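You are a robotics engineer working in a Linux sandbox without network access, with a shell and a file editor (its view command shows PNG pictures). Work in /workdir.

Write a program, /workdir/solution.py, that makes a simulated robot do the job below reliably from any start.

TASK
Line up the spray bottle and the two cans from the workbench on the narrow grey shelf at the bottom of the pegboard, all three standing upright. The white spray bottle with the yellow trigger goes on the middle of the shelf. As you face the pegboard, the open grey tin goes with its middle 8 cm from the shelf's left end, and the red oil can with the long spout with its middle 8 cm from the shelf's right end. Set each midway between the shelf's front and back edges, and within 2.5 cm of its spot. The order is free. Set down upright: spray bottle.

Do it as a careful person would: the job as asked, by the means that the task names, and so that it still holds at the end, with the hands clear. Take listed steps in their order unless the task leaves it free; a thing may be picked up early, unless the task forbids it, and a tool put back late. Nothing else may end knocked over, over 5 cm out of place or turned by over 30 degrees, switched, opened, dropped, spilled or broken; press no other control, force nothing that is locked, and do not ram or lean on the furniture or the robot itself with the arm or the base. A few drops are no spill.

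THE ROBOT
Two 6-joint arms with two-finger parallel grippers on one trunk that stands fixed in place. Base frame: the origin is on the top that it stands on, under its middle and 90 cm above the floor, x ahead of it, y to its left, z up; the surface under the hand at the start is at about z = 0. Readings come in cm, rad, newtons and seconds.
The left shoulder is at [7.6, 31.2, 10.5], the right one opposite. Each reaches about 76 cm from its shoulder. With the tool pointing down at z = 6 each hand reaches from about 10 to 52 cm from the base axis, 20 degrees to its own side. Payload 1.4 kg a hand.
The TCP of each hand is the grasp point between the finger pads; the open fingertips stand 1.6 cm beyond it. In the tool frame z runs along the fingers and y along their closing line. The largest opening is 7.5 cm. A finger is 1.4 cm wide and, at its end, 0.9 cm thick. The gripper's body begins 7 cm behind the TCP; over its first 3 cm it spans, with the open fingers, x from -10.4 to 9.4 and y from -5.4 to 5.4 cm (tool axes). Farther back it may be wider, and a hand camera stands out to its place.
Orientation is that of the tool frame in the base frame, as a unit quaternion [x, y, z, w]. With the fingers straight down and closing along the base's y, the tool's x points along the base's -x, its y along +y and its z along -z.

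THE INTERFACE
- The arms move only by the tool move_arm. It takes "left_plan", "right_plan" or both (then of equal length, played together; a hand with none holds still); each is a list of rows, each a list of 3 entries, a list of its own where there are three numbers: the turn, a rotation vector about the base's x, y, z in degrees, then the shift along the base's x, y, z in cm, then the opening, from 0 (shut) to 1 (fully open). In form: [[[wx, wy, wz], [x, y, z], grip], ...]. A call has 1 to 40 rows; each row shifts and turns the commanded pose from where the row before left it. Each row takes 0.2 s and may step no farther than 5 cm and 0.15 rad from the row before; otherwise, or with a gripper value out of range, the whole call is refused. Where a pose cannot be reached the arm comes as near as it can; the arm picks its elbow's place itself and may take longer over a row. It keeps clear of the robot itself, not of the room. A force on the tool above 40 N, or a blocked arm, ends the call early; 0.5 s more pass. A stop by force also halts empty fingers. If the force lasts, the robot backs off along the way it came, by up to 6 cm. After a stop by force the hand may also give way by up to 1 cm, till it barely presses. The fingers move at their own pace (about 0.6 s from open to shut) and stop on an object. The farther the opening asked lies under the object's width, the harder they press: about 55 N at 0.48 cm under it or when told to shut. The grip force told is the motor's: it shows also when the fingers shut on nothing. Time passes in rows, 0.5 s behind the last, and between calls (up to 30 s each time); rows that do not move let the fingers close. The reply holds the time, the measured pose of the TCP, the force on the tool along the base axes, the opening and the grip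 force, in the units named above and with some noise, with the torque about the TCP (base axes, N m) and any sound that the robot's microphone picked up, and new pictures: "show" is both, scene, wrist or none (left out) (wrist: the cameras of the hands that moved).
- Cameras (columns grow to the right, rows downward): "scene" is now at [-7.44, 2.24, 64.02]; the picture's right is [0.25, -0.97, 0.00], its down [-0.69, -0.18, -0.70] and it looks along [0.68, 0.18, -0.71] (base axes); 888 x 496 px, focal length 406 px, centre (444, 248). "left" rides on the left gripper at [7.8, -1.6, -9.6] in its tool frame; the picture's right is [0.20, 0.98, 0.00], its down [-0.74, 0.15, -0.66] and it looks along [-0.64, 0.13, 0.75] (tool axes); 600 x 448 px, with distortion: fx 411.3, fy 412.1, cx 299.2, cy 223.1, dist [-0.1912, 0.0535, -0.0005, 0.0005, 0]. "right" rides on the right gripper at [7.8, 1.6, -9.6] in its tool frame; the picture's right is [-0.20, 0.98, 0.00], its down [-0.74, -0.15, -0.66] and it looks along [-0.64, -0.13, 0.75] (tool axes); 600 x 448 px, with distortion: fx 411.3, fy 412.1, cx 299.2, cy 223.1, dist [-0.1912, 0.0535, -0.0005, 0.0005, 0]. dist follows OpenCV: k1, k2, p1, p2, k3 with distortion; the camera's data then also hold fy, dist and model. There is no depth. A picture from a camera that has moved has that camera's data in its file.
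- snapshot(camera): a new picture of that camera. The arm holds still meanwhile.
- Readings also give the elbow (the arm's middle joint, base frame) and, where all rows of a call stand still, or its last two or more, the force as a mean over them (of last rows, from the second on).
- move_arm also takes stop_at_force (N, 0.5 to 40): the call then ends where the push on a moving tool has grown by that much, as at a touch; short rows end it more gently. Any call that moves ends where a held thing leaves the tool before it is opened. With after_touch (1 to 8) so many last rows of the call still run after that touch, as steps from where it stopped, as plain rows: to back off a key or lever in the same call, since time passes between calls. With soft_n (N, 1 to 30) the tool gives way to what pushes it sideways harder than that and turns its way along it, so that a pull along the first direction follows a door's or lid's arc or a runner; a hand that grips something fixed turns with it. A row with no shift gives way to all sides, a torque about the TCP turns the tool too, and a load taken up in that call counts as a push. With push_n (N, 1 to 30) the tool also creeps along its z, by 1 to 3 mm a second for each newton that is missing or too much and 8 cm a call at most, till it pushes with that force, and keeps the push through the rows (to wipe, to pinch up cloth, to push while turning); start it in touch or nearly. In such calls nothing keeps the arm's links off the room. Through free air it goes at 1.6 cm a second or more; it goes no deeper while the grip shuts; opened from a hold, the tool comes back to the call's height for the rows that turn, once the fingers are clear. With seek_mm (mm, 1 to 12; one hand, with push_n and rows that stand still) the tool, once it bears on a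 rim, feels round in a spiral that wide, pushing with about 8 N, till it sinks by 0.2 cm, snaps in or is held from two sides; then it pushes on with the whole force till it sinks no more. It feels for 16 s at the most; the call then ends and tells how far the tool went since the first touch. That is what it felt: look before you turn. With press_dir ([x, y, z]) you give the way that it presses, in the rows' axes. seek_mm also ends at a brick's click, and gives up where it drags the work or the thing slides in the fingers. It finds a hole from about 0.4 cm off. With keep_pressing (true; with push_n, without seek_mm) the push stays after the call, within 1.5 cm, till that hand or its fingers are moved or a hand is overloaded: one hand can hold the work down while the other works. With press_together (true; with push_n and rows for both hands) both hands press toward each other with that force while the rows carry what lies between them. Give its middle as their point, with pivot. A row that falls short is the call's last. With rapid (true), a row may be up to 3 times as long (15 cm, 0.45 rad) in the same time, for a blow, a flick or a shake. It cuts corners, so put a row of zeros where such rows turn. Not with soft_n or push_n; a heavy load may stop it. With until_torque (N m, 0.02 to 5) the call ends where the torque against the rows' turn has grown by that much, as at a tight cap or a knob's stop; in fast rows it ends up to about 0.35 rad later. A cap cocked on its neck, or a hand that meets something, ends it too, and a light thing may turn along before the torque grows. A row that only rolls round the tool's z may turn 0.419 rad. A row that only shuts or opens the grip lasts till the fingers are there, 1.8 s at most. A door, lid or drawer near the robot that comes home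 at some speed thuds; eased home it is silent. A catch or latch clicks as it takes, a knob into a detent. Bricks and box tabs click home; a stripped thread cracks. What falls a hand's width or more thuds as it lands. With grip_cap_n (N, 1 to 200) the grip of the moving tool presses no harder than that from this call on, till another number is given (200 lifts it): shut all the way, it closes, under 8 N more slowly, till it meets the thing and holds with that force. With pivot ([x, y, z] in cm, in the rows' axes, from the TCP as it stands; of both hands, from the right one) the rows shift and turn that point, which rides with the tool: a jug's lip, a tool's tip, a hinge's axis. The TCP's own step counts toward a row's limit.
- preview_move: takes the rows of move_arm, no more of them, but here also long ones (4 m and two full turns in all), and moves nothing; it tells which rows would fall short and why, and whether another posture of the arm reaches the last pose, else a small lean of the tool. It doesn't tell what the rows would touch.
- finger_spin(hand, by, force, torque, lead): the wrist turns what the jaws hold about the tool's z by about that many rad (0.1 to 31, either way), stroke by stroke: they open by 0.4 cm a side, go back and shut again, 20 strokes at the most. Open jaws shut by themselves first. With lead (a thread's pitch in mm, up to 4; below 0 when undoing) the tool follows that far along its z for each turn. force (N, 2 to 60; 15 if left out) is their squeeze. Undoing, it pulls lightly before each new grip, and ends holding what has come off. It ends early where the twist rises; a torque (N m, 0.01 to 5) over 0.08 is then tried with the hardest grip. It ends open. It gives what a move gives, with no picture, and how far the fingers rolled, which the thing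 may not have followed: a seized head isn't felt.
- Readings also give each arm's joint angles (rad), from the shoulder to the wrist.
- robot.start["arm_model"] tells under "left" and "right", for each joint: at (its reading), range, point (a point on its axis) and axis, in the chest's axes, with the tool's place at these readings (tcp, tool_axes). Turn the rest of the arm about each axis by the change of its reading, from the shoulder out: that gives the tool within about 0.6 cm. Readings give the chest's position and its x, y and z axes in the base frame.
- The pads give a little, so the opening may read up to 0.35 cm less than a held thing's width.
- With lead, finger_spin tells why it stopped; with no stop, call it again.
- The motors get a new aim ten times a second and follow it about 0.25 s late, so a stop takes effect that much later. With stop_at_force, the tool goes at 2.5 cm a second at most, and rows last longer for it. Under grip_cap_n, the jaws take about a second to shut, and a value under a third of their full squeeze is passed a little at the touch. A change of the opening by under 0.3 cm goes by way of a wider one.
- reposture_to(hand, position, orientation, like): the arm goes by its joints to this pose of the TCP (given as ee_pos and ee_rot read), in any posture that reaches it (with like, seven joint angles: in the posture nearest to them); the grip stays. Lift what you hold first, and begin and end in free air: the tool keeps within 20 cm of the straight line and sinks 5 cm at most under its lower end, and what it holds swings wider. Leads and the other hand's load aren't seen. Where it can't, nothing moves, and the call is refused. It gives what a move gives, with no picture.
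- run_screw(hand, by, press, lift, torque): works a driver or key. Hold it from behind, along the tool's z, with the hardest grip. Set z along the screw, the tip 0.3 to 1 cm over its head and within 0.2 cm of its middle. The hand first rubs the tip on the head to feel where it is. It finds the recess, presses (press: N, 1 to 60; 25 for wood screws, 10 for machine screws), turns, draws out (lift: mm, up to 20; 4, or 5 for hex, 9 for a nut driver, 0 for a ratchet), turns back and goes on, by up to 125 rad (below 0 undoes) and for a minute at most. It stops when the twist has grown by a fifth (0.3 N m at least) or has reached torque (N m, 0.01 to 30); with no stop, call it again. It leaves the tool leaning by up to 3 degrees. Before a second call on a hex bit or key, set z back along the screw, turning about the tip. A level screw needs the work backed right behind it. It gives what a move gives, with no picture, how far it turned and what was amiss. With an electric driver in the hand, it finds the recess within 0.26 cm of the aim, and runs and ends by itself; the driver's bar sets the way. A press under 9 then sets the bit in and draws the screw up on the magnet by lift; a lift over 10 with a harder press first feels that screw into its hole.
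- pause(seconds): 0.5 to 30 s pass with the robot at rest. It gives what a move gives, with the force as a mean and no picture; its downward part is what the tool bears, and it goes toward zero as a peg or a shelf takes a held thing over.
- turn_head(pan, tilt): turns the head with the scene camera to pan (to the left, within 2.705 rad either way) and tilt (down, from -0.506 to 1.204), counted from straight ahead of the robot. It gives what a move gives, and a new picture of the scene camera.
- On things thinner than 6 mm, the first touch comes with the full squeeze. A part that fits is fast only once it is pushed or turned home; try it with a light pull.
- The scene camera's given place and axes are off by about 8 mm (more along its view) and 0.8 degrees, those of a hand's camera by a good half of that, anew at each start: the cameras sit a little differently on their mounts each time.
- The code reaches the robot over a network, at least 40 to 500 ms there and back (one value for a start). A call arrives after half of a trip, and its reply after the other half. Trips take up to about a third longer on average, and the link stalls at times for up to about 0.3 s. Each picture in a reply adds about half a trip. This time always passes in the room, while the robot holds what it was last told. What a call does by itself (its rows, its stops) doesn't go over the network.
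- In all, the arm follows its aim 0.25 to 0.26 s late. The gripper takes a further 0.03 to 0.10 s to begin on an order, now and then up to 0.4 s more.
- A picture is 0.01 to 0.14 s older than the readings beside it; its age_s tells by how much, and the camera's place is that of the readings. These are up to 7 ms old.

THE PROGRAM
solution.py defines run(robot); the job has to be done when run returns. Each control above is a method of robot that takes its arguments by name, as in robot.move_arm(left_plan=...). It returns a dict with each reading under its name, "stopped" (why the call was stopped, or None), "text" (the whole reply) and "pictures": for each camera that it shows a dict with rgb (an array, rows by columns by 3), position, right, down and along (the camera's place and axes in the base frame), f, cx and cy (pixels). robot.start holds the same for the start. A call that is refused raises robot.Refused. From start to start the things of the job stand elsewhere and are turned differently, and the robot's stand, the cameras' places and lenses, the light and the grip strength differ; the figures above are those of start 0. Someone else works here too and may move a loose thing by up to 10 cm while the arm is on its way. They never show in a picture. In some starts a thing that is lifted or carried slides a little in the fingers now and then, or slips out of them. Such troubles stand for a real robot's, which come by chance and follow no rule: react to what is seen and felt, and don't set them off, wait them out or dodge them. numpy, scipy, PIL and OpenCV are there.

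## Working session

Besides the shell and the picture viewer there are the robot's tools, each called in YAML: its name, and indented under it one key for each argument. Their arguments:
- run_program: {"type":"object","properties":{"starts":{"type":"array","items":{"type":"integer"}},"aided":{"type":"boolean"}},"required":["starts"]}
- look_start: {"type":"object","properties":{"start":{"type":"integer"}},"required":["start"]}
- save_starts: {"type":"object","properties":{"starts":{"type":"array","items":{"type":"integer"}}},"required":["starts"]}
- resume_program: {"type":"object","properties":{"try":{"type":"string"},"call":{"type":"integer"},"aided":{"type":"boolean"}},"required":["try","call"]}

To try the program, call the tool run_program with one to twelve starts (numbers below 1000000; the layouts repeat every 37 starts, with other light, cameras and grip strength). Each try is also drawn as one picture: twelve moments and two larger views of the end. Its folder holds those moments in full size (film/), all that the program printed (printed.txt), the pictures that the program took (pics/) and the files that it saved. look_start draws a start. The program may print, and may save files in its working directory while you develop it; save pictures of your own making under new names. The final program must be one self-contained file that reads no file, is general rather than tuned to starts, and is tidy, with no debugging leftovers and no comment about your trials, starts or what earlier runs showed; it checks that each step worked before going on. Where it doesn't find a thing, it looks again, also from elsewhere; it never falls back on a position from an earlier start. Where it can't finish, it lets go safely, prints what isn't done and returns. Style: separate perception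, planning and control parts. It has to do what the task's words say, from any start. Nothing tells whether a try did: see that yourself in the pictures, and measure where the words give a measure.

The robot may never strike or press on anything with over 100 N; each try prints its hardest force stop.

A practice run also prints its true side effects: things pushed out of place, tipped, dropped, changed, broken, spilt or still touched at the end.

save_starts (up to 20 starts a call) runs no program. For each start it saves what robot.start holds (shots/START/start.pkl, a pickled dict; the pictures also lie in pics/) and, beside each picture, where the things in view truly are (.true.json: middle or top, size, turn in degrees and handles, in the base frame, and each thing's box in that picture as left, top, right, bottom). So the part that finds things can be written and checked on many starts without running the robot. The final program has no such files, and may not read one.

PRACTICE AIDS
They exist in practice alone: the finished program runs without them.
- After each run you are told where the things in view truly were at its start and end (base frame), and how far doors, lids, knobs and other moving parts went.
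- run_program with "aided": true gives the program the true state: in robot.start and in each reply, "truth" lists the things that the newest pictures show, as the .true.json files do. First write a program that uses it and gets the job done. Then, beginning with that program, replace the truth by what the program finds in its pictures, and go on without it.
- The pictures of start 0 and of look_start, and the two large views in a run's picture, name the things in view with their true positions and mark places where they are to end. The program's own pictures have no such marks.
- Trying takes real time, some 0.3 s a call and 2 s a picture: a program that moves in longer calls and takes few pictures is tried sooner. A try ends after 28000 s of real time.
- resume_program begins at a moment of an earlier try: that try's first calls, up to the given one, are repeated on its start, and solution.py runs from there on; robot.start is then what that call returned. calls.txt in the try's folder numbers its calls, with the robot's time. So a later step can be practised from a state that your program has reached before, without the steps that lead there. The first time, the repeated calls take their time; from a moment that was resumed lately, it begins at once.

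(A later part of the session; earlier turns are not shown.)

run_program:
  starts: [227,228,229,230,231,232,233,234,235,236,237,238]

```text
start 227: the program ran to its end; ended at 343 s after 160 calls; force stops 0; side effects: none; picture: runs/051_start227/film.png
truly, at the start (base frame, cm): degreaser spray bottle middle [50.5, 12.5, 11.2], turned 0.0 degrees; pegboard shelf top [52.7, 22.0, 25.8], turned -90.0 degrees; nut tin middle [36.0, 28.8, 3.0], turned 85.0 degrees; oil can middle [51.6, 1.0, 9.4], turned 17.0 degrees; clogged sanding disc middle [30.0, -29.5, 0.1], turned -60.0 degrees; bench scale middle [47.3, -45.0, 0.9], turned -90.0 degrees; degreaser spray bottle trigger middle [47.4, 12.5, 18.0], turned to -0.0 degrees (shut 0.0, open 20.0); ink pad lid middle [36.6, -63.9, 0.2], turned to 180.0 degrees (shut 0.0, open 180.0); blue backing pad middle [47.3, -42.0, 55.0], turned 30.0 degrees
truly, at the end (base frame, cm): degreaser spray bottle middle [51.8, 22.0, 37.0], turned 1.0 degrees; pegboard shelf top [52.7, 22.0, 25.8], turned -90.0 degrees; nut tin middle [53.0, 38.0, 28.8], turned 110.0 degrees; oil can middle [53.1, 6.2, 35.2], turned 79.0 degrees; clogged sanding disc middle [30.0, -29.5, 0.1], turned -60.0 degrees; bench scale middle [47.3, -45.0, 0.9], turned -90.0 degrees; ink pad lid middle [36.6, -63.9, 0.2], turned to 180.0 degrees (shut 0.0, open 180.0); degreaser spray bottle trigger middle [48.8, 22.0, 43.8], turned to -0.0 degrees (shut 0.0, open 20.0); masking tape middle [55.2, 53.8, 61.8], turned 79.0 degrees
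truly, parts that move: degreaser spray bottle trigger turns from 0 (shut) to 20 (open) degrees: -0 at the start, -0 to -0 on the way, -0 at the end; ink pad lid turns from 0 (shut) to 180 (open) degrees: 180 at the start, 180 to 180 on the way, 180 at the end; socket switch turns from -7 (shut) to 7 (open) degrees: -7 at the start, -7 to -7 on the way, -7 at the end; second socket switch turns from -7 (shut) to 7 (open) degrees: 7 at the start, 7 to 7 on the way, 7 at the end

start 228: the program ran to its end; ended at 418 s after 203 calls; force stops 0; side effects: none; picture: runs/051_start228/film.png
truly, at the start (base frame, cm): degreaser spray bottle middle [21.6, 18.0, 11.2], turned 0.0 degrees; pegboard shelf top [47.7, 32.0, 25.8], turned -90.0 degrees; nut tin middle [38.6, 37.2, 3.0], turned -178.0 degrees; oil can middle [32.9, -4.9, 9.4], turned -86.0 degrees; bench scale middle [42.3, -35.0, 0.9], turned -90.0 degrees; clogged sanding disc middle [25.0, -19.5, 0.1], turned -60.0 degrees; bench scale tare button middle [33.7, -40.5, 1.9], slid to -0.0 (shut 0.0, open 0.2); socket switch middle [53.4, -40.5, 18.7], turned to -7.0 degrees (shut -7.0, open 7.0); degreaser spray bottle trigger middle [18.5, 18.0, 18.0], turned to -0.0 degrees (shut 0.0, open 20.0)
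truly, at the end (base frame, cm): degreaser spray bottle middle [47.3, 32.1, 37.0], turned 4.0 degrees; pegboard shelf top [47.7, 32.0, 25.8], turned -90.0 degrees; nut tin middle [47.9, 48.0, 28.8], turned -169.0 degrees; oil can middle [47.7, 15.9, 35.2], turned -43.0 degrees; bench scale middle [42.3, -35.0, 0.9], turned -90.0 degrees; clogged sanding disc middle [25.0, -19.5, 0.1], turned -60.0 degrees; bench scale tare button middle [33.7, -40.5, 1.9], slid to -0.0 (shut 0.0, open 0.2); socket switch middle [53.4, -40.5, 18.7], turned to -7.0 degrees (shut -7.0, open 7.0); degreaser spray bottle trigger middle [44.2, 31.9, 43.8], turned to -0.0 degrees (shut 0.0, open 20.0); masking tape middle [50.2, 63.8, 61.8], turned 79.0 degrees
truly, parts that move: bench scale tare button slides from 0 (shut) to 2 (open) mm: -0 at the start, -0 to -0 on the way, -0 at the end; socket switch turns from -7 (shut) to 7 (open) degrees: -7 at the start, -7 to -7 on the way, -7 at the end; degreaser spray bottle trigger turns from 0 (shut) to 20 (open) degrees: -0 at the start, -0 to -0 on the way, -0 at the end; second socket switch turns from -7 (shut) to 7 (open) degrees: 7 at the start, 7 to 7 on the way, 7 at the end

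start 229: the program ran to its end; ended at 424 s after 193 calls; force stops 0; side effects: none; picture: runs/051_start229/film.png
truly, at the start (base frame, cm): degreaser spray bottle middle [30.7, 21.0, 11.2], turned 1.0 degrees; nut tin middle [31.2, 44.8, 3.0], turned 98.0 degrees; oil can middle [42.7, 18.5, 9.4], turned 99.0 degrees; degreaser spray bottle trigger middle [27.7, 20.9, 18.0], turned to -0.0 degrees (shut 0.0, open 20.0); bench scale tare button middle [38.7, -35.5, 1.9], slid to -0.0 (shut 0.0, open 0.2); bench scale middle [47.3, -30.0, 0.9], turned -90.0 degrees; clogged sanding disc middle [30.0, -14.5, 0.1], turned -60.0 degrees; ink pad lid middle [36.6, -48.9, 0.2], turned to 180.0 degrees (shut 0.0, open 180.0); ink pad middle [36.6, -56.0, 0.7], turned 0.0 degrees; measuring jug middle [47.8, -69.0, 7.3], turned -120.0 degrees
truly, at the end (base frame, cm): degreaser spray bottle middle [52.2, 36.9, 37.0], turned 3.0 degrees; pegboard shelf top [52.7, 37.0, 25.8], turned -90.0 degrees; nut tin middle [52.7, 52.8, 28.8], turned 117.0 degrees; oil can middle [52.7, 21.0, 35.2], turned 179.0 degrees; bench scale tare button middle [38.7, -35.5, 1.9], slid to -0.0 (shut 0.0, open 0.2); bench scale middle [47.3, -30.0, 0.9], turned -90.0 degrees; clogged sanding disc middle [30.0, -14.5, 0.1], turned -60.0 degrees; ink pad lid middle [36.6, -48.9, 0.2], turned to 180.0 degrees (shut 0.0, open 180.0); ink pad middle [36.6, -56.0, 0.7], turned 0.0 degrees; degreaser spray bottle trigger middle [49.1, 36.8, 43.8], turned to -0.0 degrees (shut 0.0, open 20.0); measuring jug middle [47.8, -69.0, 7.3], turned -120.0 degrees; blue backing pad middle [47.3, -27.0, 55.0], turned 30.0 degrees
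truly, parts that move: degreaser spray bottle trigger turns from 0 (shut) to 20 (open) degrees: -0 at the start, -0 to -0 on the way, -0 at the end; bench scale tare button slides from 0 (shut) to 2 (open) mm: -0 at the start, -0 to -0 on the way, -0 at the end; ink pad lid turns from 0 (shut) to 180 (open) degrees: 180 at the start, 180 to 180 on the way, 180 at the end; socket switch turns from -7 (shut) to 7 (open) degrees: -7 at the start, -7 to -7 on the way, -7 at the end; second socket switch turns from -7 (shut) to 7 (open) degrees: 7 at the start, 7 to 7 on the way, 7 at the end

start 230: the program ran to its end; ended at 389 s after 158 calls; force stops 0; side effects: none; picture: runs/051_start230/film.png
truly, at the start (base frame, cm): degreaser spray bottle middle [36.2, 15.5, 11.2], turned 0.0 degrees; pegboard shelf top [47.7, 22.0, 25.8], turned -90.0 degrees; nut tin middle [35.5, 28.6, 3.0], turned 3.0 degrees; oil can middle [25.6, -6.8, 9.4], turned 171.0 degrees; clogged sanding disc middle [25.0, -29.5, 0.1], turned -60.0 degrees; bench scale middle [42.3, -45.0, 0.9], turned -90.0 degrees; bench scale tare button middle [33.7, -50.5, 1.9], slid to -0.0 (shut 0.0, open 0.2); degreaser spray bottle trigger middle [33.1, 15.5, 18.0], turned to -0.0 degrees (shut 0.0, open 20.0)
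truly, at the end (base frame, cm): degreaser spray bottle middle [47.1, 22.0, 37.0], turned -6.0 degrees; pegboard shelf top [47.7, 22.0, 25.8], turned -90.0 degrees; nut tin middle [47.9, 37.9, 28.8], turned 10.0 degrees; oil can middle [48.1, 6.1, 35.2], turned -103.0 degrees; clogged sanding disc middle [25.0, -29.5, 0.1], turned -60.0 degrees; bench scale middle [42.3, -45.0, 0.9], turned -90.0 degrees; bench scale tare button middle [33.7, -50.5, 1.9], slid to -0.0 (shut 0.0, open 0.2); degreaser spray bottle trigger middle [44.1, 22.3, 43.8], turned to -0.0 degrees (shut 0.0, open 20.0); masking tape middle [50.2, 53.8, 61.8], turned 79.0 degrees
truly, parts that move: bench scale tare button slides from 0 (shut) to 2 (open) mm: -0 at the start, -0 to -0 on the way, -0 at the end; degreaser spray bottle trigger turns from 0 (shut) to 20 (open) degrees: -0 at the start, -0 to -0 on the way, -0 at the end; socket switch turns from -7 (shut) to 7 (open) degrees: -7 at the start, -7 to -7 on the way, -7 at the end; second socket switch turns from -7 (shut) to 7 (open) degrees: 7 at the start, 7 to 7 on the way, 7 at the end

start 231: the program ran to its end; ended at 312 s after 145 calls; force stops 0; side effects: none; picture: runs/051_start231/film.png
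truly, at the start (base frame, cm): degreaser spray bottle middle [36.2, 17.2, 11.2], turned 0.0 degrees; pegboard shelf top [47.7, 22.0, 25.8], turned -90.0 degrees; nut tin middle [28.8, 30.0, 3.0], turned 172.0 degrees; oil can middle [49.3, 1.4, 9.4], turned -102.0 degrees; clogged sanding disc middle [25.0, -29.5, 0.1], turned -60.0 degrees; bench scale middle [42.3, -45.0, 0.9], turned -90.0 degrees; bench scale tare button middle [33.7, -50.5, 1.9], slid to -0.0 (shut 0.0, open 0.2); degreaser spray bottle trigger middle [33.1, 17.2, 18.0], turned to -0.0 degrees (shut 0.0, open 20.0)
truly, at the end (base frame, cm): degreaser spray bottle middle [47.4, 22.1, 37.0], turned -10.0 degrees; pegboard shelf top [47.7, 22.0, 25.8], turned -90.0 degrees; nut tin middle [47.9, 38.1, 28.8], turned -141.0 degrees; oil can middle [48.0, 6.0, 35.2], turned -80.0 degrees; clogged sanding disc middle [25.0, -29.5, 0.1], turned -60.0 degrees; bench scale middle [42.3, -45.0, 0.9], turned -90.0 degrees; bench scale tare button middle [33.7, -50.5, 1.9], slid to -0.0 (shut 0.0, open 0.2); degreaser spray bottle trigger middle [44.4, 22.6, 43.8], turned to -0.0 degrees (shut 0.0, open 20.0); masking tape middle [50.2, 53.8, 61.8], turned 79.0 degrees
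truly, parts that move: bench scale tare button slides from 0 (shut) to 2 (open) mm: -0 at the start, -0 to -0 on the way, -0 at the end; degreaser spray bottle trigger turns from 0 (shut) to 20 (open) degrees: -0 at the start, -0 to -0 on the way, -0 at the end

start 232: the program ran to its end; ended at 343 s after 167 calls; force stops 0; side effects: none; picture: runs/051_start232/film.png
truly, at the start (base frame, cm): degreaser spray bottle middle [36.8, 14.0, 11.2], turned 0.0 degrees; pegboard shelf top [47.7, 27.0, 25.8], turned -90.0 degrees; nut tin middle [36.4, 30.8, 3.0], turned 92.0 degrees; oil can middle [27.6, -5.3, 9.4], turned -177.0 degrees; clogged sanding disc middle [25.0, -24.5, 0.1], turned -60.0 degrees; bench scale middle [42.3, -40.0, 0.9], turned -90.0 degrees; bench scale tare button middle [33.7, -45.5, 1.9], slid to -0.0 (shut 0.0, open 0.2); degreaser spray bottle trigger middle [33.7, 14.0, 18.0], turned to -0.0 degrees (shut 0.0, open 20.0)
truly, at the end (base frame, cm): degreaser spray bottle middle [47.0, 27.0, 37.0], turned 0.0 degrees; pegboard shelf top [47.7, 27.0, 25.8], turned -90.0 degrees; nut tin middle [48.0, 42.8, 28.8], turned 117.0 degrees; oil can middle [48.0, 11.1, 35.2], turned -88.0 degrees; clogged sanding disc middle [25.0, -24.5, 0.1], turned -60.0 degrees; bench scale middle [42.3, -40.0, 0.9], turned -90.0 degrees; bench scale tare button middle [33.7, -45.5, 1.9], slid to -0.0 (shut 0.0, open 0.2); degreaser spray bottle trigger middle [43.9, 27.0, 43.8], turned to -0.0 degrees (shut 0.0, open 20.0); masking tape middle [50.2, 58.8, 61.8], turned 79.0 degrees
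truly, parts that move: bench scale tare button slides from 0 (shut) to 2 (open) mm: -0 at the start, -0 to -0 on the way, -0 at the end; degreaser spray bottle trigger turns from 0 (shut) to 20 (open) degrees: -0 at the start, -0 to -0 on the way, -0 at the end

start 233: the program ran to its end; ended at 343 s after 154 calls; force stops 0; side effects: none; picture: runs/051_start233/film.png
truly, at the start (base frame, cm): degreaser spray bottle middle [37.3, 19.1, 11.2], turned 0.0 degrees; nut tin middle [45.4, 35.8, 3.0], turned -173.0 degrees; oil can middle [49.8, 8.8, 9.4], turned -87.0 degrees; degreaser spray bottle trigger middle [34.2, 19.1, 18.0], turned to -0.0 degrees (shut 0.0, open 20.0); bench scale tare button middle [38.7, -35.5, 1.9], slid to -0.0 (shut 0.0, open 0.2); bench scale middle [47.3, -30.0, 0.9], turned -90.0 degrees; clogged sanding disc middle [30.0, -14.5, 0.1], turned -60.0 degrees; ink pad lid middle [36.6, -48.9, 0.2], turned to 180.0 degrees (shut 0.0, open 180.0); ink pad middle [36.6, -56.0, 0.7], turned 0.0 degrees; measuring jug middle [47.8, -69.0, 7.3], turned -120.0 degrees; blue backing pad middle [47.3, -27.0, 55.0], turned 30.0 degrees
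truly, at the end (base frame, cm): degreaser spray bottle middle [52.1, 37.1, 37.0], turned 0.0 degrees; pegboard shelf top [52.7, 37.0, 25.8], turned -90.0 degrees; nut tin middle [52.7, 53.0, 28.8], turned -164.0 degrees; oil can middle [53.3, 21.0, 35.2], turned -58.0 degrees; bench scale tare button middle [38.7, -35.5, 1.9], slid to -0.0 (shut 0.0, open 0.2); bench scale middle [47.3, -30.0, 0.9], turned -90.0 degrees; clogged sanding disc middle [30.0, -14.5, 0.1], turned -60.0 degrees; ink pad lid middle [36.6, -48.9, 0.2], turned to 180.0 degrees (shut 0.0, open 180.0); ink pad middle [36.6, -56.0, 0.7], turned 0.0 degrees; degreaser spray bottle trigger middle [49.0, 37.1, 43.8], turned to -0.0 degrees (shut 0.0, open 20.0); measuring jug middle [47.8, -69.0, 7.3], turned -120.0 degrees; blue backing pad middle [47.3, -27.0, 55.0], turned 30.0 degrees
truly, parts that move: degreaser spray bottle trigger turns from 0 (shut) to 20 (open) degrees: -0 at the start, -0 to -0 on the way, -0 at the end; bench scale tare button slides from 0 (shut) to 2 (open) mm: -0 at the start, -0 to -0 on the way, -0 at the end; ink pad lid turns from 0 (shut) to 180 (open) degrees: 180 at the start, 180 to 180 on the way, 180 at the end
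Looking again: the oil can has slid in the fingers.
Looking again: the grey tin has slid in the fingers.

start 234: the program ran to its end; ended at 317 s after 143 calls; force stops 0; side effects: none; picture: runs/051_start234/film.png
truly, at the start (base frame, cm): degreaser spray bottle middle [44.8, 29.9, 11.2], turned 0.0 degrees; pegboard shelf top [52.7, 37.0, 25.8], turned -90.0 degrees; nut tin middle [44.1, 41.2, 3.0], turned 86.0 degrees; oil can middle [38.1, 14.9, 9.4], turned -107.0 degrees; bench scale tare button middle [38.7, -35.5, 1.9], slid to -0.0 (shut 0.0, open 0.2); bench scale middle [47.3, -30.0, 0.9], turned -90.0 degrees; socket switch middle [58.4, -35.5, 18.7], turned to -7.0 degrees (shut -7.0, open 7.0); clogged sanding disc middle [30.0, -14.5, 0.1], turned -60.0 degrees; ink pad lid middle [36.6, -48.9, 0.2], turned to 180.0 degrees (shut 0.0, open 180.0); ink pad middle [36.6, -56.0, 0.7], turned 0.0 degrees; degreaser spray bottle trigger middle [41.7, 29.9, 18.0], turned to -0.0 degrees (shut 0.0, open 20.0); blue backing pad middle [47.3, -27.0, 55.0], turned 30.0 degrees
truly, at the end (base frame, cm): degreaser spray bottle middle [51.9, 37.2, 37.0], turned 0.0 degrees; pegboard shelf top [52.7, 37.0, 25.8], turned -90.0 degrees; nut tin middle [53.0, 52.9, 28.8], turned 97.0 degrees; oil can middle [52.9, 21.1, 35.2], turned -77.0 degrees; bench scale tare button middle [38.7, -35.5, 1.9], slid to -0.0 (shut 0.0, open 0.2); bench scale middle [47.3, -30.0, 0.9], turned -90.0 degrees; socket switch middle [58.4, -35.5, 18.7], turned to -7.0 degrees (shut -7.0, open 7.0); clogged sanding disc middle [30.0, -14.5, 0.1], turned -60.0 degrees; ink pad lid middle [36.6, -48.9, 0.2], turned to 180.0 degrees (shut 0.0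, open 180.0); degreaser spray bottle trigger middle [48.9, 37.2, 43.8], turned to -0.0 degrees (shut 0.0, open 20.0); ink pad middle [36.6, -56.0, 0.7], turned 0.0 degrees; blue backing pad middle [47.3, -27.0, 55.0], turned 30.0 degrees
truly, parts that move: bench scale tare button slides from 0 (shut) to 2 (open) mm: -0 at the start, -0 to -0 on the way, -0 at the end; socket switch turns from -7 (shut) to 7 (open) degrees: -7 at the start, -7 to -7 on the way, -7 at the end; ink pad lid turns from 0 (shut) to 180 (open) degrees: 180 at the start, 180 to 180 on the way, 180 at the end; degreaser spray bottle trigger turns from 0 (shut) to 20 (open) degrees: -0 at the start, -0 to -0 on the way, -0 at the end

start 235: the program ran to its end; ended at 351 s after 141 calls; force stops 0; side effects: none; picture: runs/051_start235/film.png
truly, at the start (base frame, cm): degreaser spray bottle middle [40.9, 28.8, 11.2], turned 0.0 degrees; pegboard shelf top [47.7, 42.0, 25.8], turned -90.0 degrees; nut tin middle [22.5, 47.7, 3.0], turned 84.0 degrees; oil can middle [23.5, 18.1, 9.4], turned -170.0 degrees; bench scale middle [42.3, -25.0, 0.9], turned -90.0 degrees; bench scale tare button middle [33.7, -30.5, 1.9], slid to -0.0 (shut 0.0, open 0.2); socket switch middle [53.4, -30.5, 18.7], turned to -7.0 degrees (shut -7.0, open 7.0); second socket switch middle [53.4, -33.5, 18.7], turned to 7.0 degrees (shut -7.0, open 7.0); clogged sanding disc middle [25.0, -9.5, 0.1], turned -60.0 degrees; degreaser spray bottle trigger middle [37.8, 28.8, 18.0], turned to -0.0 degrees (shut 0.0, open 20.0); ink pad lid middle [31.6, -43.9, 0.2], turned to 180.0 degrees (shut 0.0, open 180.0); blue backing pad middle [42.3, -22.0, 55.0], turned 30.0 degrees
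truly, at the end (base frame, cm): degreaser spray bottle middle [47.1, 42.1, 37.0], turned 10.0 degrees; pegboard shelf top [47.7, 42.0, 25.8], turned -90.0 degrees; nut tin middle [48.2, 57.8, 28.8], turned 94.0 degrees; oil can middle [47.9, 26.1, 35.2], turned -148.0 degrees; bench scale middle [42.3, -25.0, 0.9], turned -90.0 degrees; bench scale tare button middle [33.7, -30.5, 1.9], slid to -0.0 (shut 0.0, open 0.2); socket switch middle [53.4, -30.5, 18.7], turned to -7.0 degrees (shut -7.0, open 7.0); second socket switch middle [53.4, -33.5, 18.7], turned to 7.0 degrees (shut -7.0, open 7.0); degreaser spray bottle trigger middle [44.0, 41.5, 43.8], turned to -0.0 degrees (shut 0.0, open 20.0); clogged sanding disc middle [25.0, -9.5, 0.1], turned -60.0 degrees; ink pad lid middle [31.6, -43.9, 0.2], turned to 180.0 degrees (shut 0.0, open 180.0); blue backing pad middle [42.3, -22.0, 55.0], turned 30.0 degrees; spanner middle [50.8, 25.6, 57.2], turned 168.0 degrees; masking tape middle [50.2, 73.8, 61.8], turned 79.0 degrees
truly, parts that move: bench scale tare button slides from 0 (shut) to 2 (open) mm: -0 at the start, -0 to -0 on the way, -0 at the end; socket switch turns from -7 (shut) to 7 (open) degrees: -7 at the start, -7 to -7 on the way, -7 at the end; second socket switch turns from -7 (shut) to 7 (open) degrees: 7 at the start, 7 to 7 on the way, 7 at the end; degreaser spray bottle trigger turns from 0 (shut) to 20 (open) degrees: -0 at the start, -0 to -0 on the way, -0 at the end; ink pad lid turns from 0 (shut) to 180 (open) degrees: 180 at the start, 180 to 180 on the way, 180 at the end

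start 236: the program ran to its end; ended at 394 s after 174 calls; force stops 0; side effects: none; picture: runs/051_start236/film.png
truly, at the start (base frame, cm): degreaser spray bottle middle [34.6, 37.7, 11.2], turned 0.0 degrees; pegboard shelf top [47.7, 42.0, 25.8], turned -90.0 degrees; nut tin middle [27.2, 48.9, 3.0], turned 171.0 degrees; oil can middle [27.9, 18.0, 9.4], turned -86.0 degrees; bench scale middle [42.3, -25.0, 0.9], turned -90.0 degrees; degreaser spray bottle trigger middle [31.5, 37.7, 18.0], turned to -0.0 degrees (shut 0.0, open 20.0); bench scale tare button middle [33.7, -30.5, 1.9], slid to -0.0 (shut 0.0, open 0.2); clogged sanding disc middle [25.0, -9.5, 0.1], turned -60.0 degrees; ink pad lid middle [31.6, -43.9, 0.2], turned to 180.0 degrees (shut 0.0, open 180.0)
truly, at the end (base frame, cm): degreaser spray bottle middle [47.2, 41.7, 37.0], turned 13.0 degrees; pegboard shelf top [47.7, 42.0, 25.8], turned -90.0 degrees; nut tin middle [48.0, 57.9, 28.8], turned 149.0 degrees; oil can middle [47.8, 26.0, 35.2], turned -59.0 degrees; bench scale middle [42.3, -25.0, 0.9], turned -90.0 degrees; bench scale tare button middle [33.7, -30.5, 1.9], slid to -0.0 (shut 0.0, open 0.2); second socket switch middle [53.4, -33.5, 18.7], turned to 7.0 degrees (shut -7.0, open 7.0); clogged sanding disc middle [25.0, -9.5, 0.1], turned -60.0 degrees; degreaser spray bottle trigger middle [44.2, 41.0, 43.8], turned to -0.0 degrees (shut 0.0, open 20.0); ink pad lid middle [31.6, -43.9, 0.2], turned to 180.0 degrees (shut 0.0, open 180.0); blue backing pad middle [42.3, -22.0, 55.0], turned 30.0 degrees; spanner middle [50.8, 25.6, 57.2], turned 168.0 degrees
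truly, parts that move: degreaser spray bottle trigger turns from 0 (shut) to 20 (open) degrees: -0 at the start, -0 to -0 on the way, -0 at the end; bench scale tare button slides from 0 (shut) to 2 (open) mm: -0 at the start, -0 to -0 on the way, -0 at the end; ink pad lid turns from 0 (shut) to 180 (open) degrees: 180 at the start, 180 to 180 on the way, 180 at the end; second socket switch turns from -7 (shut) to 7 (open) degrees: 7 at the start, 7 to 7 on the way, 7 at the end

start 237: the program ran to its end; ended at 463 s after 198 calls; force stops 0; side effects: none; picture: runs/051_start237/film.png
truly, at the start (base frame, cm): degreaser spray bottle middle [31.6, 34.8, 11.2], turned -1.0 degrees; nut tin middle [49.2, 38.8, 3.0], turned -8.0 degrees; oil can middle [29.0, 16.7, 9.4], turned 4.0 degrees; degreaser spray bottle trigger middle [28.6, 34.9, 18.0], turned to -0.0 degrees (shut 0.0, open 20.0); bench scale tare button middle [38.7, -35.5, 1.9], slid to -0.0 (shut 0.0, open 0.2); bench scale middle [47.3, -30.0, 0.9], turned -90.0 degrees; clogged sanding disc middle [30.0, -14.5, 0.1], turned -60.0 degrees; ink pad lid middle [36.6, -48.9, 0.2], turned to 180.0 degrees (shut 0.0, open 180.0); ink pad middle [36.6, -56.0, 0.7], turned 0.0 degrees; measuring jug middle [47.8, -69.0, 7.3], turned -120.0 degrees
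truly, at the end (base frame, cm): degreaser spray bottle middle [52.3, 37.0, 37.0], turned -1.0 degrees; pegboard shelf top [52.7, 37.0, 25.8], turned -90.0 degrees; nut tin middle [52.6, 52.8, 28.8], turned 31.0 degrees; oil can middle [52.9, 21.1, 35.2], turned 89.0 degrees; bench scale tare button middle [38.7, -35.5, 1.9], slid to -0.0 (shut 0.0, open 0.2); bench scale middle [47.3, -30.0, 0.9], turned -90.0 degrees; clogged sanding disc middle [30.0, -14.5, 0.1], turned -60.0 degrees; ink pad lid middle [36.6, -48.9, 0.2], turned to 180.0 degrees (shut 0.0, open 180.0); ink pad middle [36.6, -56.0, 0.7], turned 0.0 degrees; degreaser spray bottle trigger middle [49.2, 37.1, 43.8], turned to -0.0 degrees (shut 0.0, open 20.0); measuring jug middle [47.8, -69.0, 7.3], turned -120.0 degrees; blue backing pad middle [47.3, -27.0, 55.0], turned 30.0 degrees
truly, parts that move: degreaser spray bottle trigger turns from 0 (shut) to 20 (open) degrees: -0 at the start, -0 to -0 on the way, -0 at the end; bench scale tare button slides from 0 (shut) to 2 (open) mm: -0 at the start, -0 to -0 on the way, -0 at the end; ink pad lid turns from 0 (shut) to 180 (open) degrees: 180 at the start, 180 to 180 on the way, 180 at the end; socket switch turns from -7 (shut) to 7 (open) degrees: -7 at the start, -7 to -7 on the way, -7 at the end; second socket switch turns from -7 (shut) to 7 (open) degrees: 7 at the start, 7 to 7 on the way, 7 at the end

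start 238: the program ran to its end; ended at 421 s after 195 calls; force stops 0; side effects: none; picture: runs/051_start238/film.png
truly, at the start (base frame, cm): degreaser spray bottle middle [25.0, 14.1, 11.2], turned 0.0 degrees; pegboard shelf top [52.7, 27.0, 25.8], turned -90.0 degrees; nut tin middle [43.6, 28.0, 3.0], turned 94.0 degrees; oil can middle [41.0, -6.9, 9.4], turned 102.0 degrees; clogged sanding disc middle [30.0, -24.5, 0.1], turned -60.0 degrees; bench scale middle [47.3, -40.0, 0.9], turned -90.0 degrees; degreaser spray bottle trigger middle [21.9, 14.1, 18.0], turned to -0.0 degrees (shut 0.0, open 20.0); bench scale tare button middle [38.7, -45.5, 1.9], slid to -0.0 (shut 0.0, open 0.2); socket switch middle [58.4, -45.5, 18.7], turned to -7.0 degrees (shut -7.0, open 7.0); ink pad lid middle [36.6, -58.9, 0.2], turned to 180.0 degrees (shut 0.0, open 180.0); rubber stamp middle [26.8, -63.0, 3.9], turned -90.0 degrees; ink pad middle [36.6, -66.0, 0.7], turned 0.0 degrees; blue backing pad middle [47.3, -37.0, 55.0], turned 30.0 degrees
truly, at the end (base frame, cm): degreaser spray bottle middle [52.1, 27.0, 37.0], turned 3.0 degrees; pegboard shelf top [52.7, 27.0, 25.8], turned -90.0 degrees; nut tin middle [52.4, 43.0, 28.8], turned 122.0 degrees; oil can middle [52.9, 11.2, 35.2], turned 138.0 degrees; clogged sanding disc middle [30.0, -24.5, 0.1], turned -60.0 degrees; bench scale middle [47.3, -40.0, 0.9], turned -90.0 degrees; bench scale tare button middle [38.7, -45.5, 1.9], slid to -0.0 (shut 0.0, open 0.2); socket switch middle [58.4, -45.5, 18.7], turned to -7.0 degrees (shut -7.0, open 7.0); second socket switch middle [58.4, -48.5, 18.7], turned to 7.0 degrees (shut -7.0, open 7.0); degreaser spray bottle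 trigger middle [49.0, 26.9, 43.8], turned to -0.0 degrees (shut 0.0, open 20.0); blue backing pad middle [47.3, -37.0, 55.0], turned 30.0 degrees; masking tape middle [55.2, 58.8, 61.8], turned 79.0 degrees
truly, parts that move: degreaser spray bottle trigger turns from 0 (shut) to 20 (open) degrees: -0 at the start, -0 to -0 on the way, -0 at the end; bench scale tare button slides from 0 (shut) to 2 (open) mm: -0 at the start, -0 to -0 on the way, -0 at the end; socket switch turns from -7 (shut) to 7 (open) degrees: -7 at the start, -7 to -7 on the way, -7 at the end; ink pad lid turns from 0 (shut) to 180 (open) degrees: 180 at the start, 180 to 180 on the way, 180 at the end; second socket switch turns from -7 (shut) to 7 (open) degrees: 7 at the start, 7 to 7 on the way, 7 at the end
```

View /workdir/runs/051_start233/film.png

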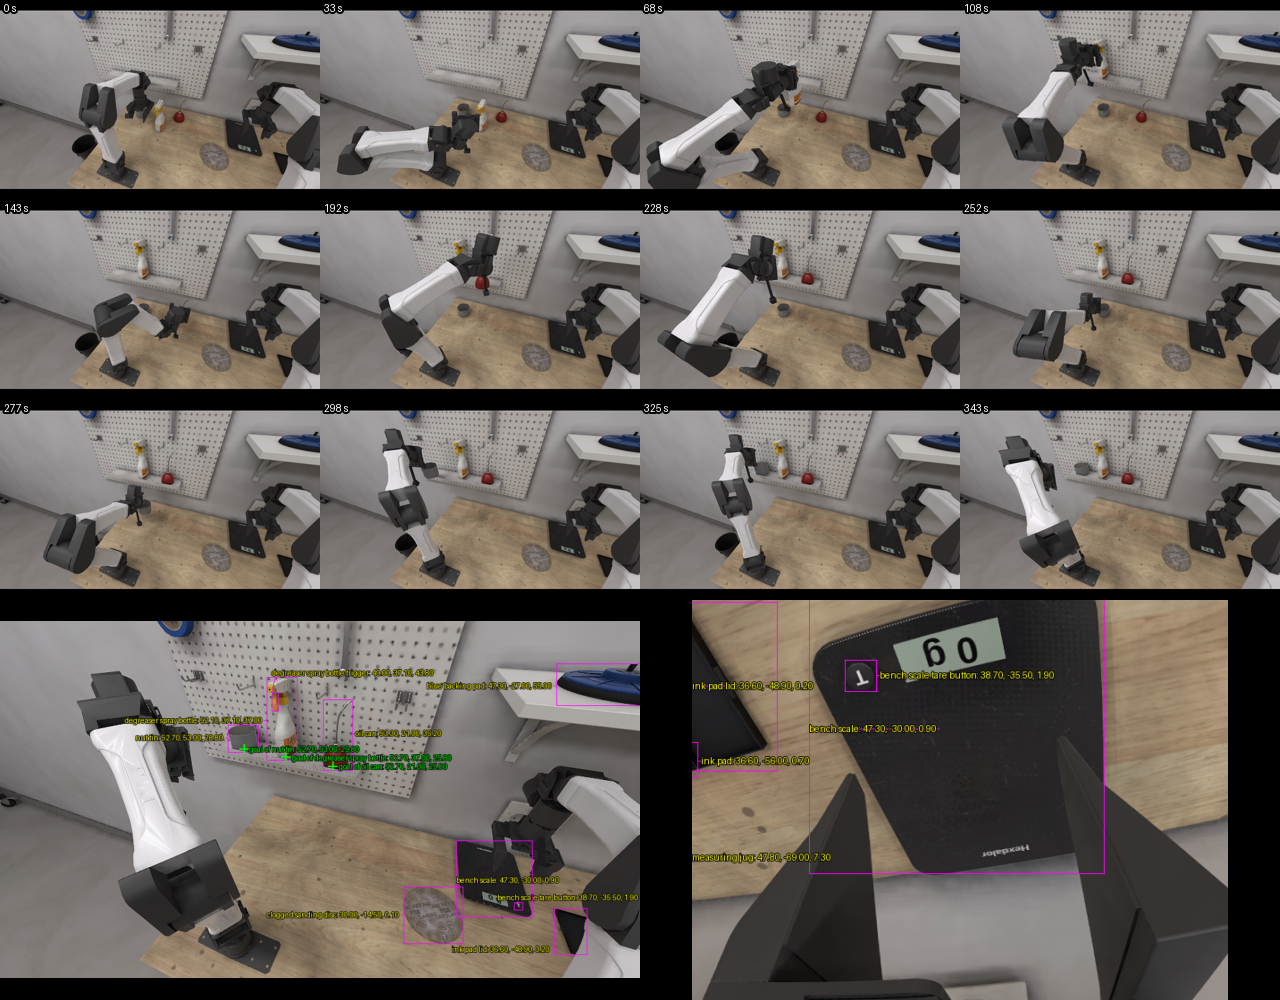

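```bash
cd /workdir && cp solution.py dev/bak/final_051.py
```

```text
(no output)
```

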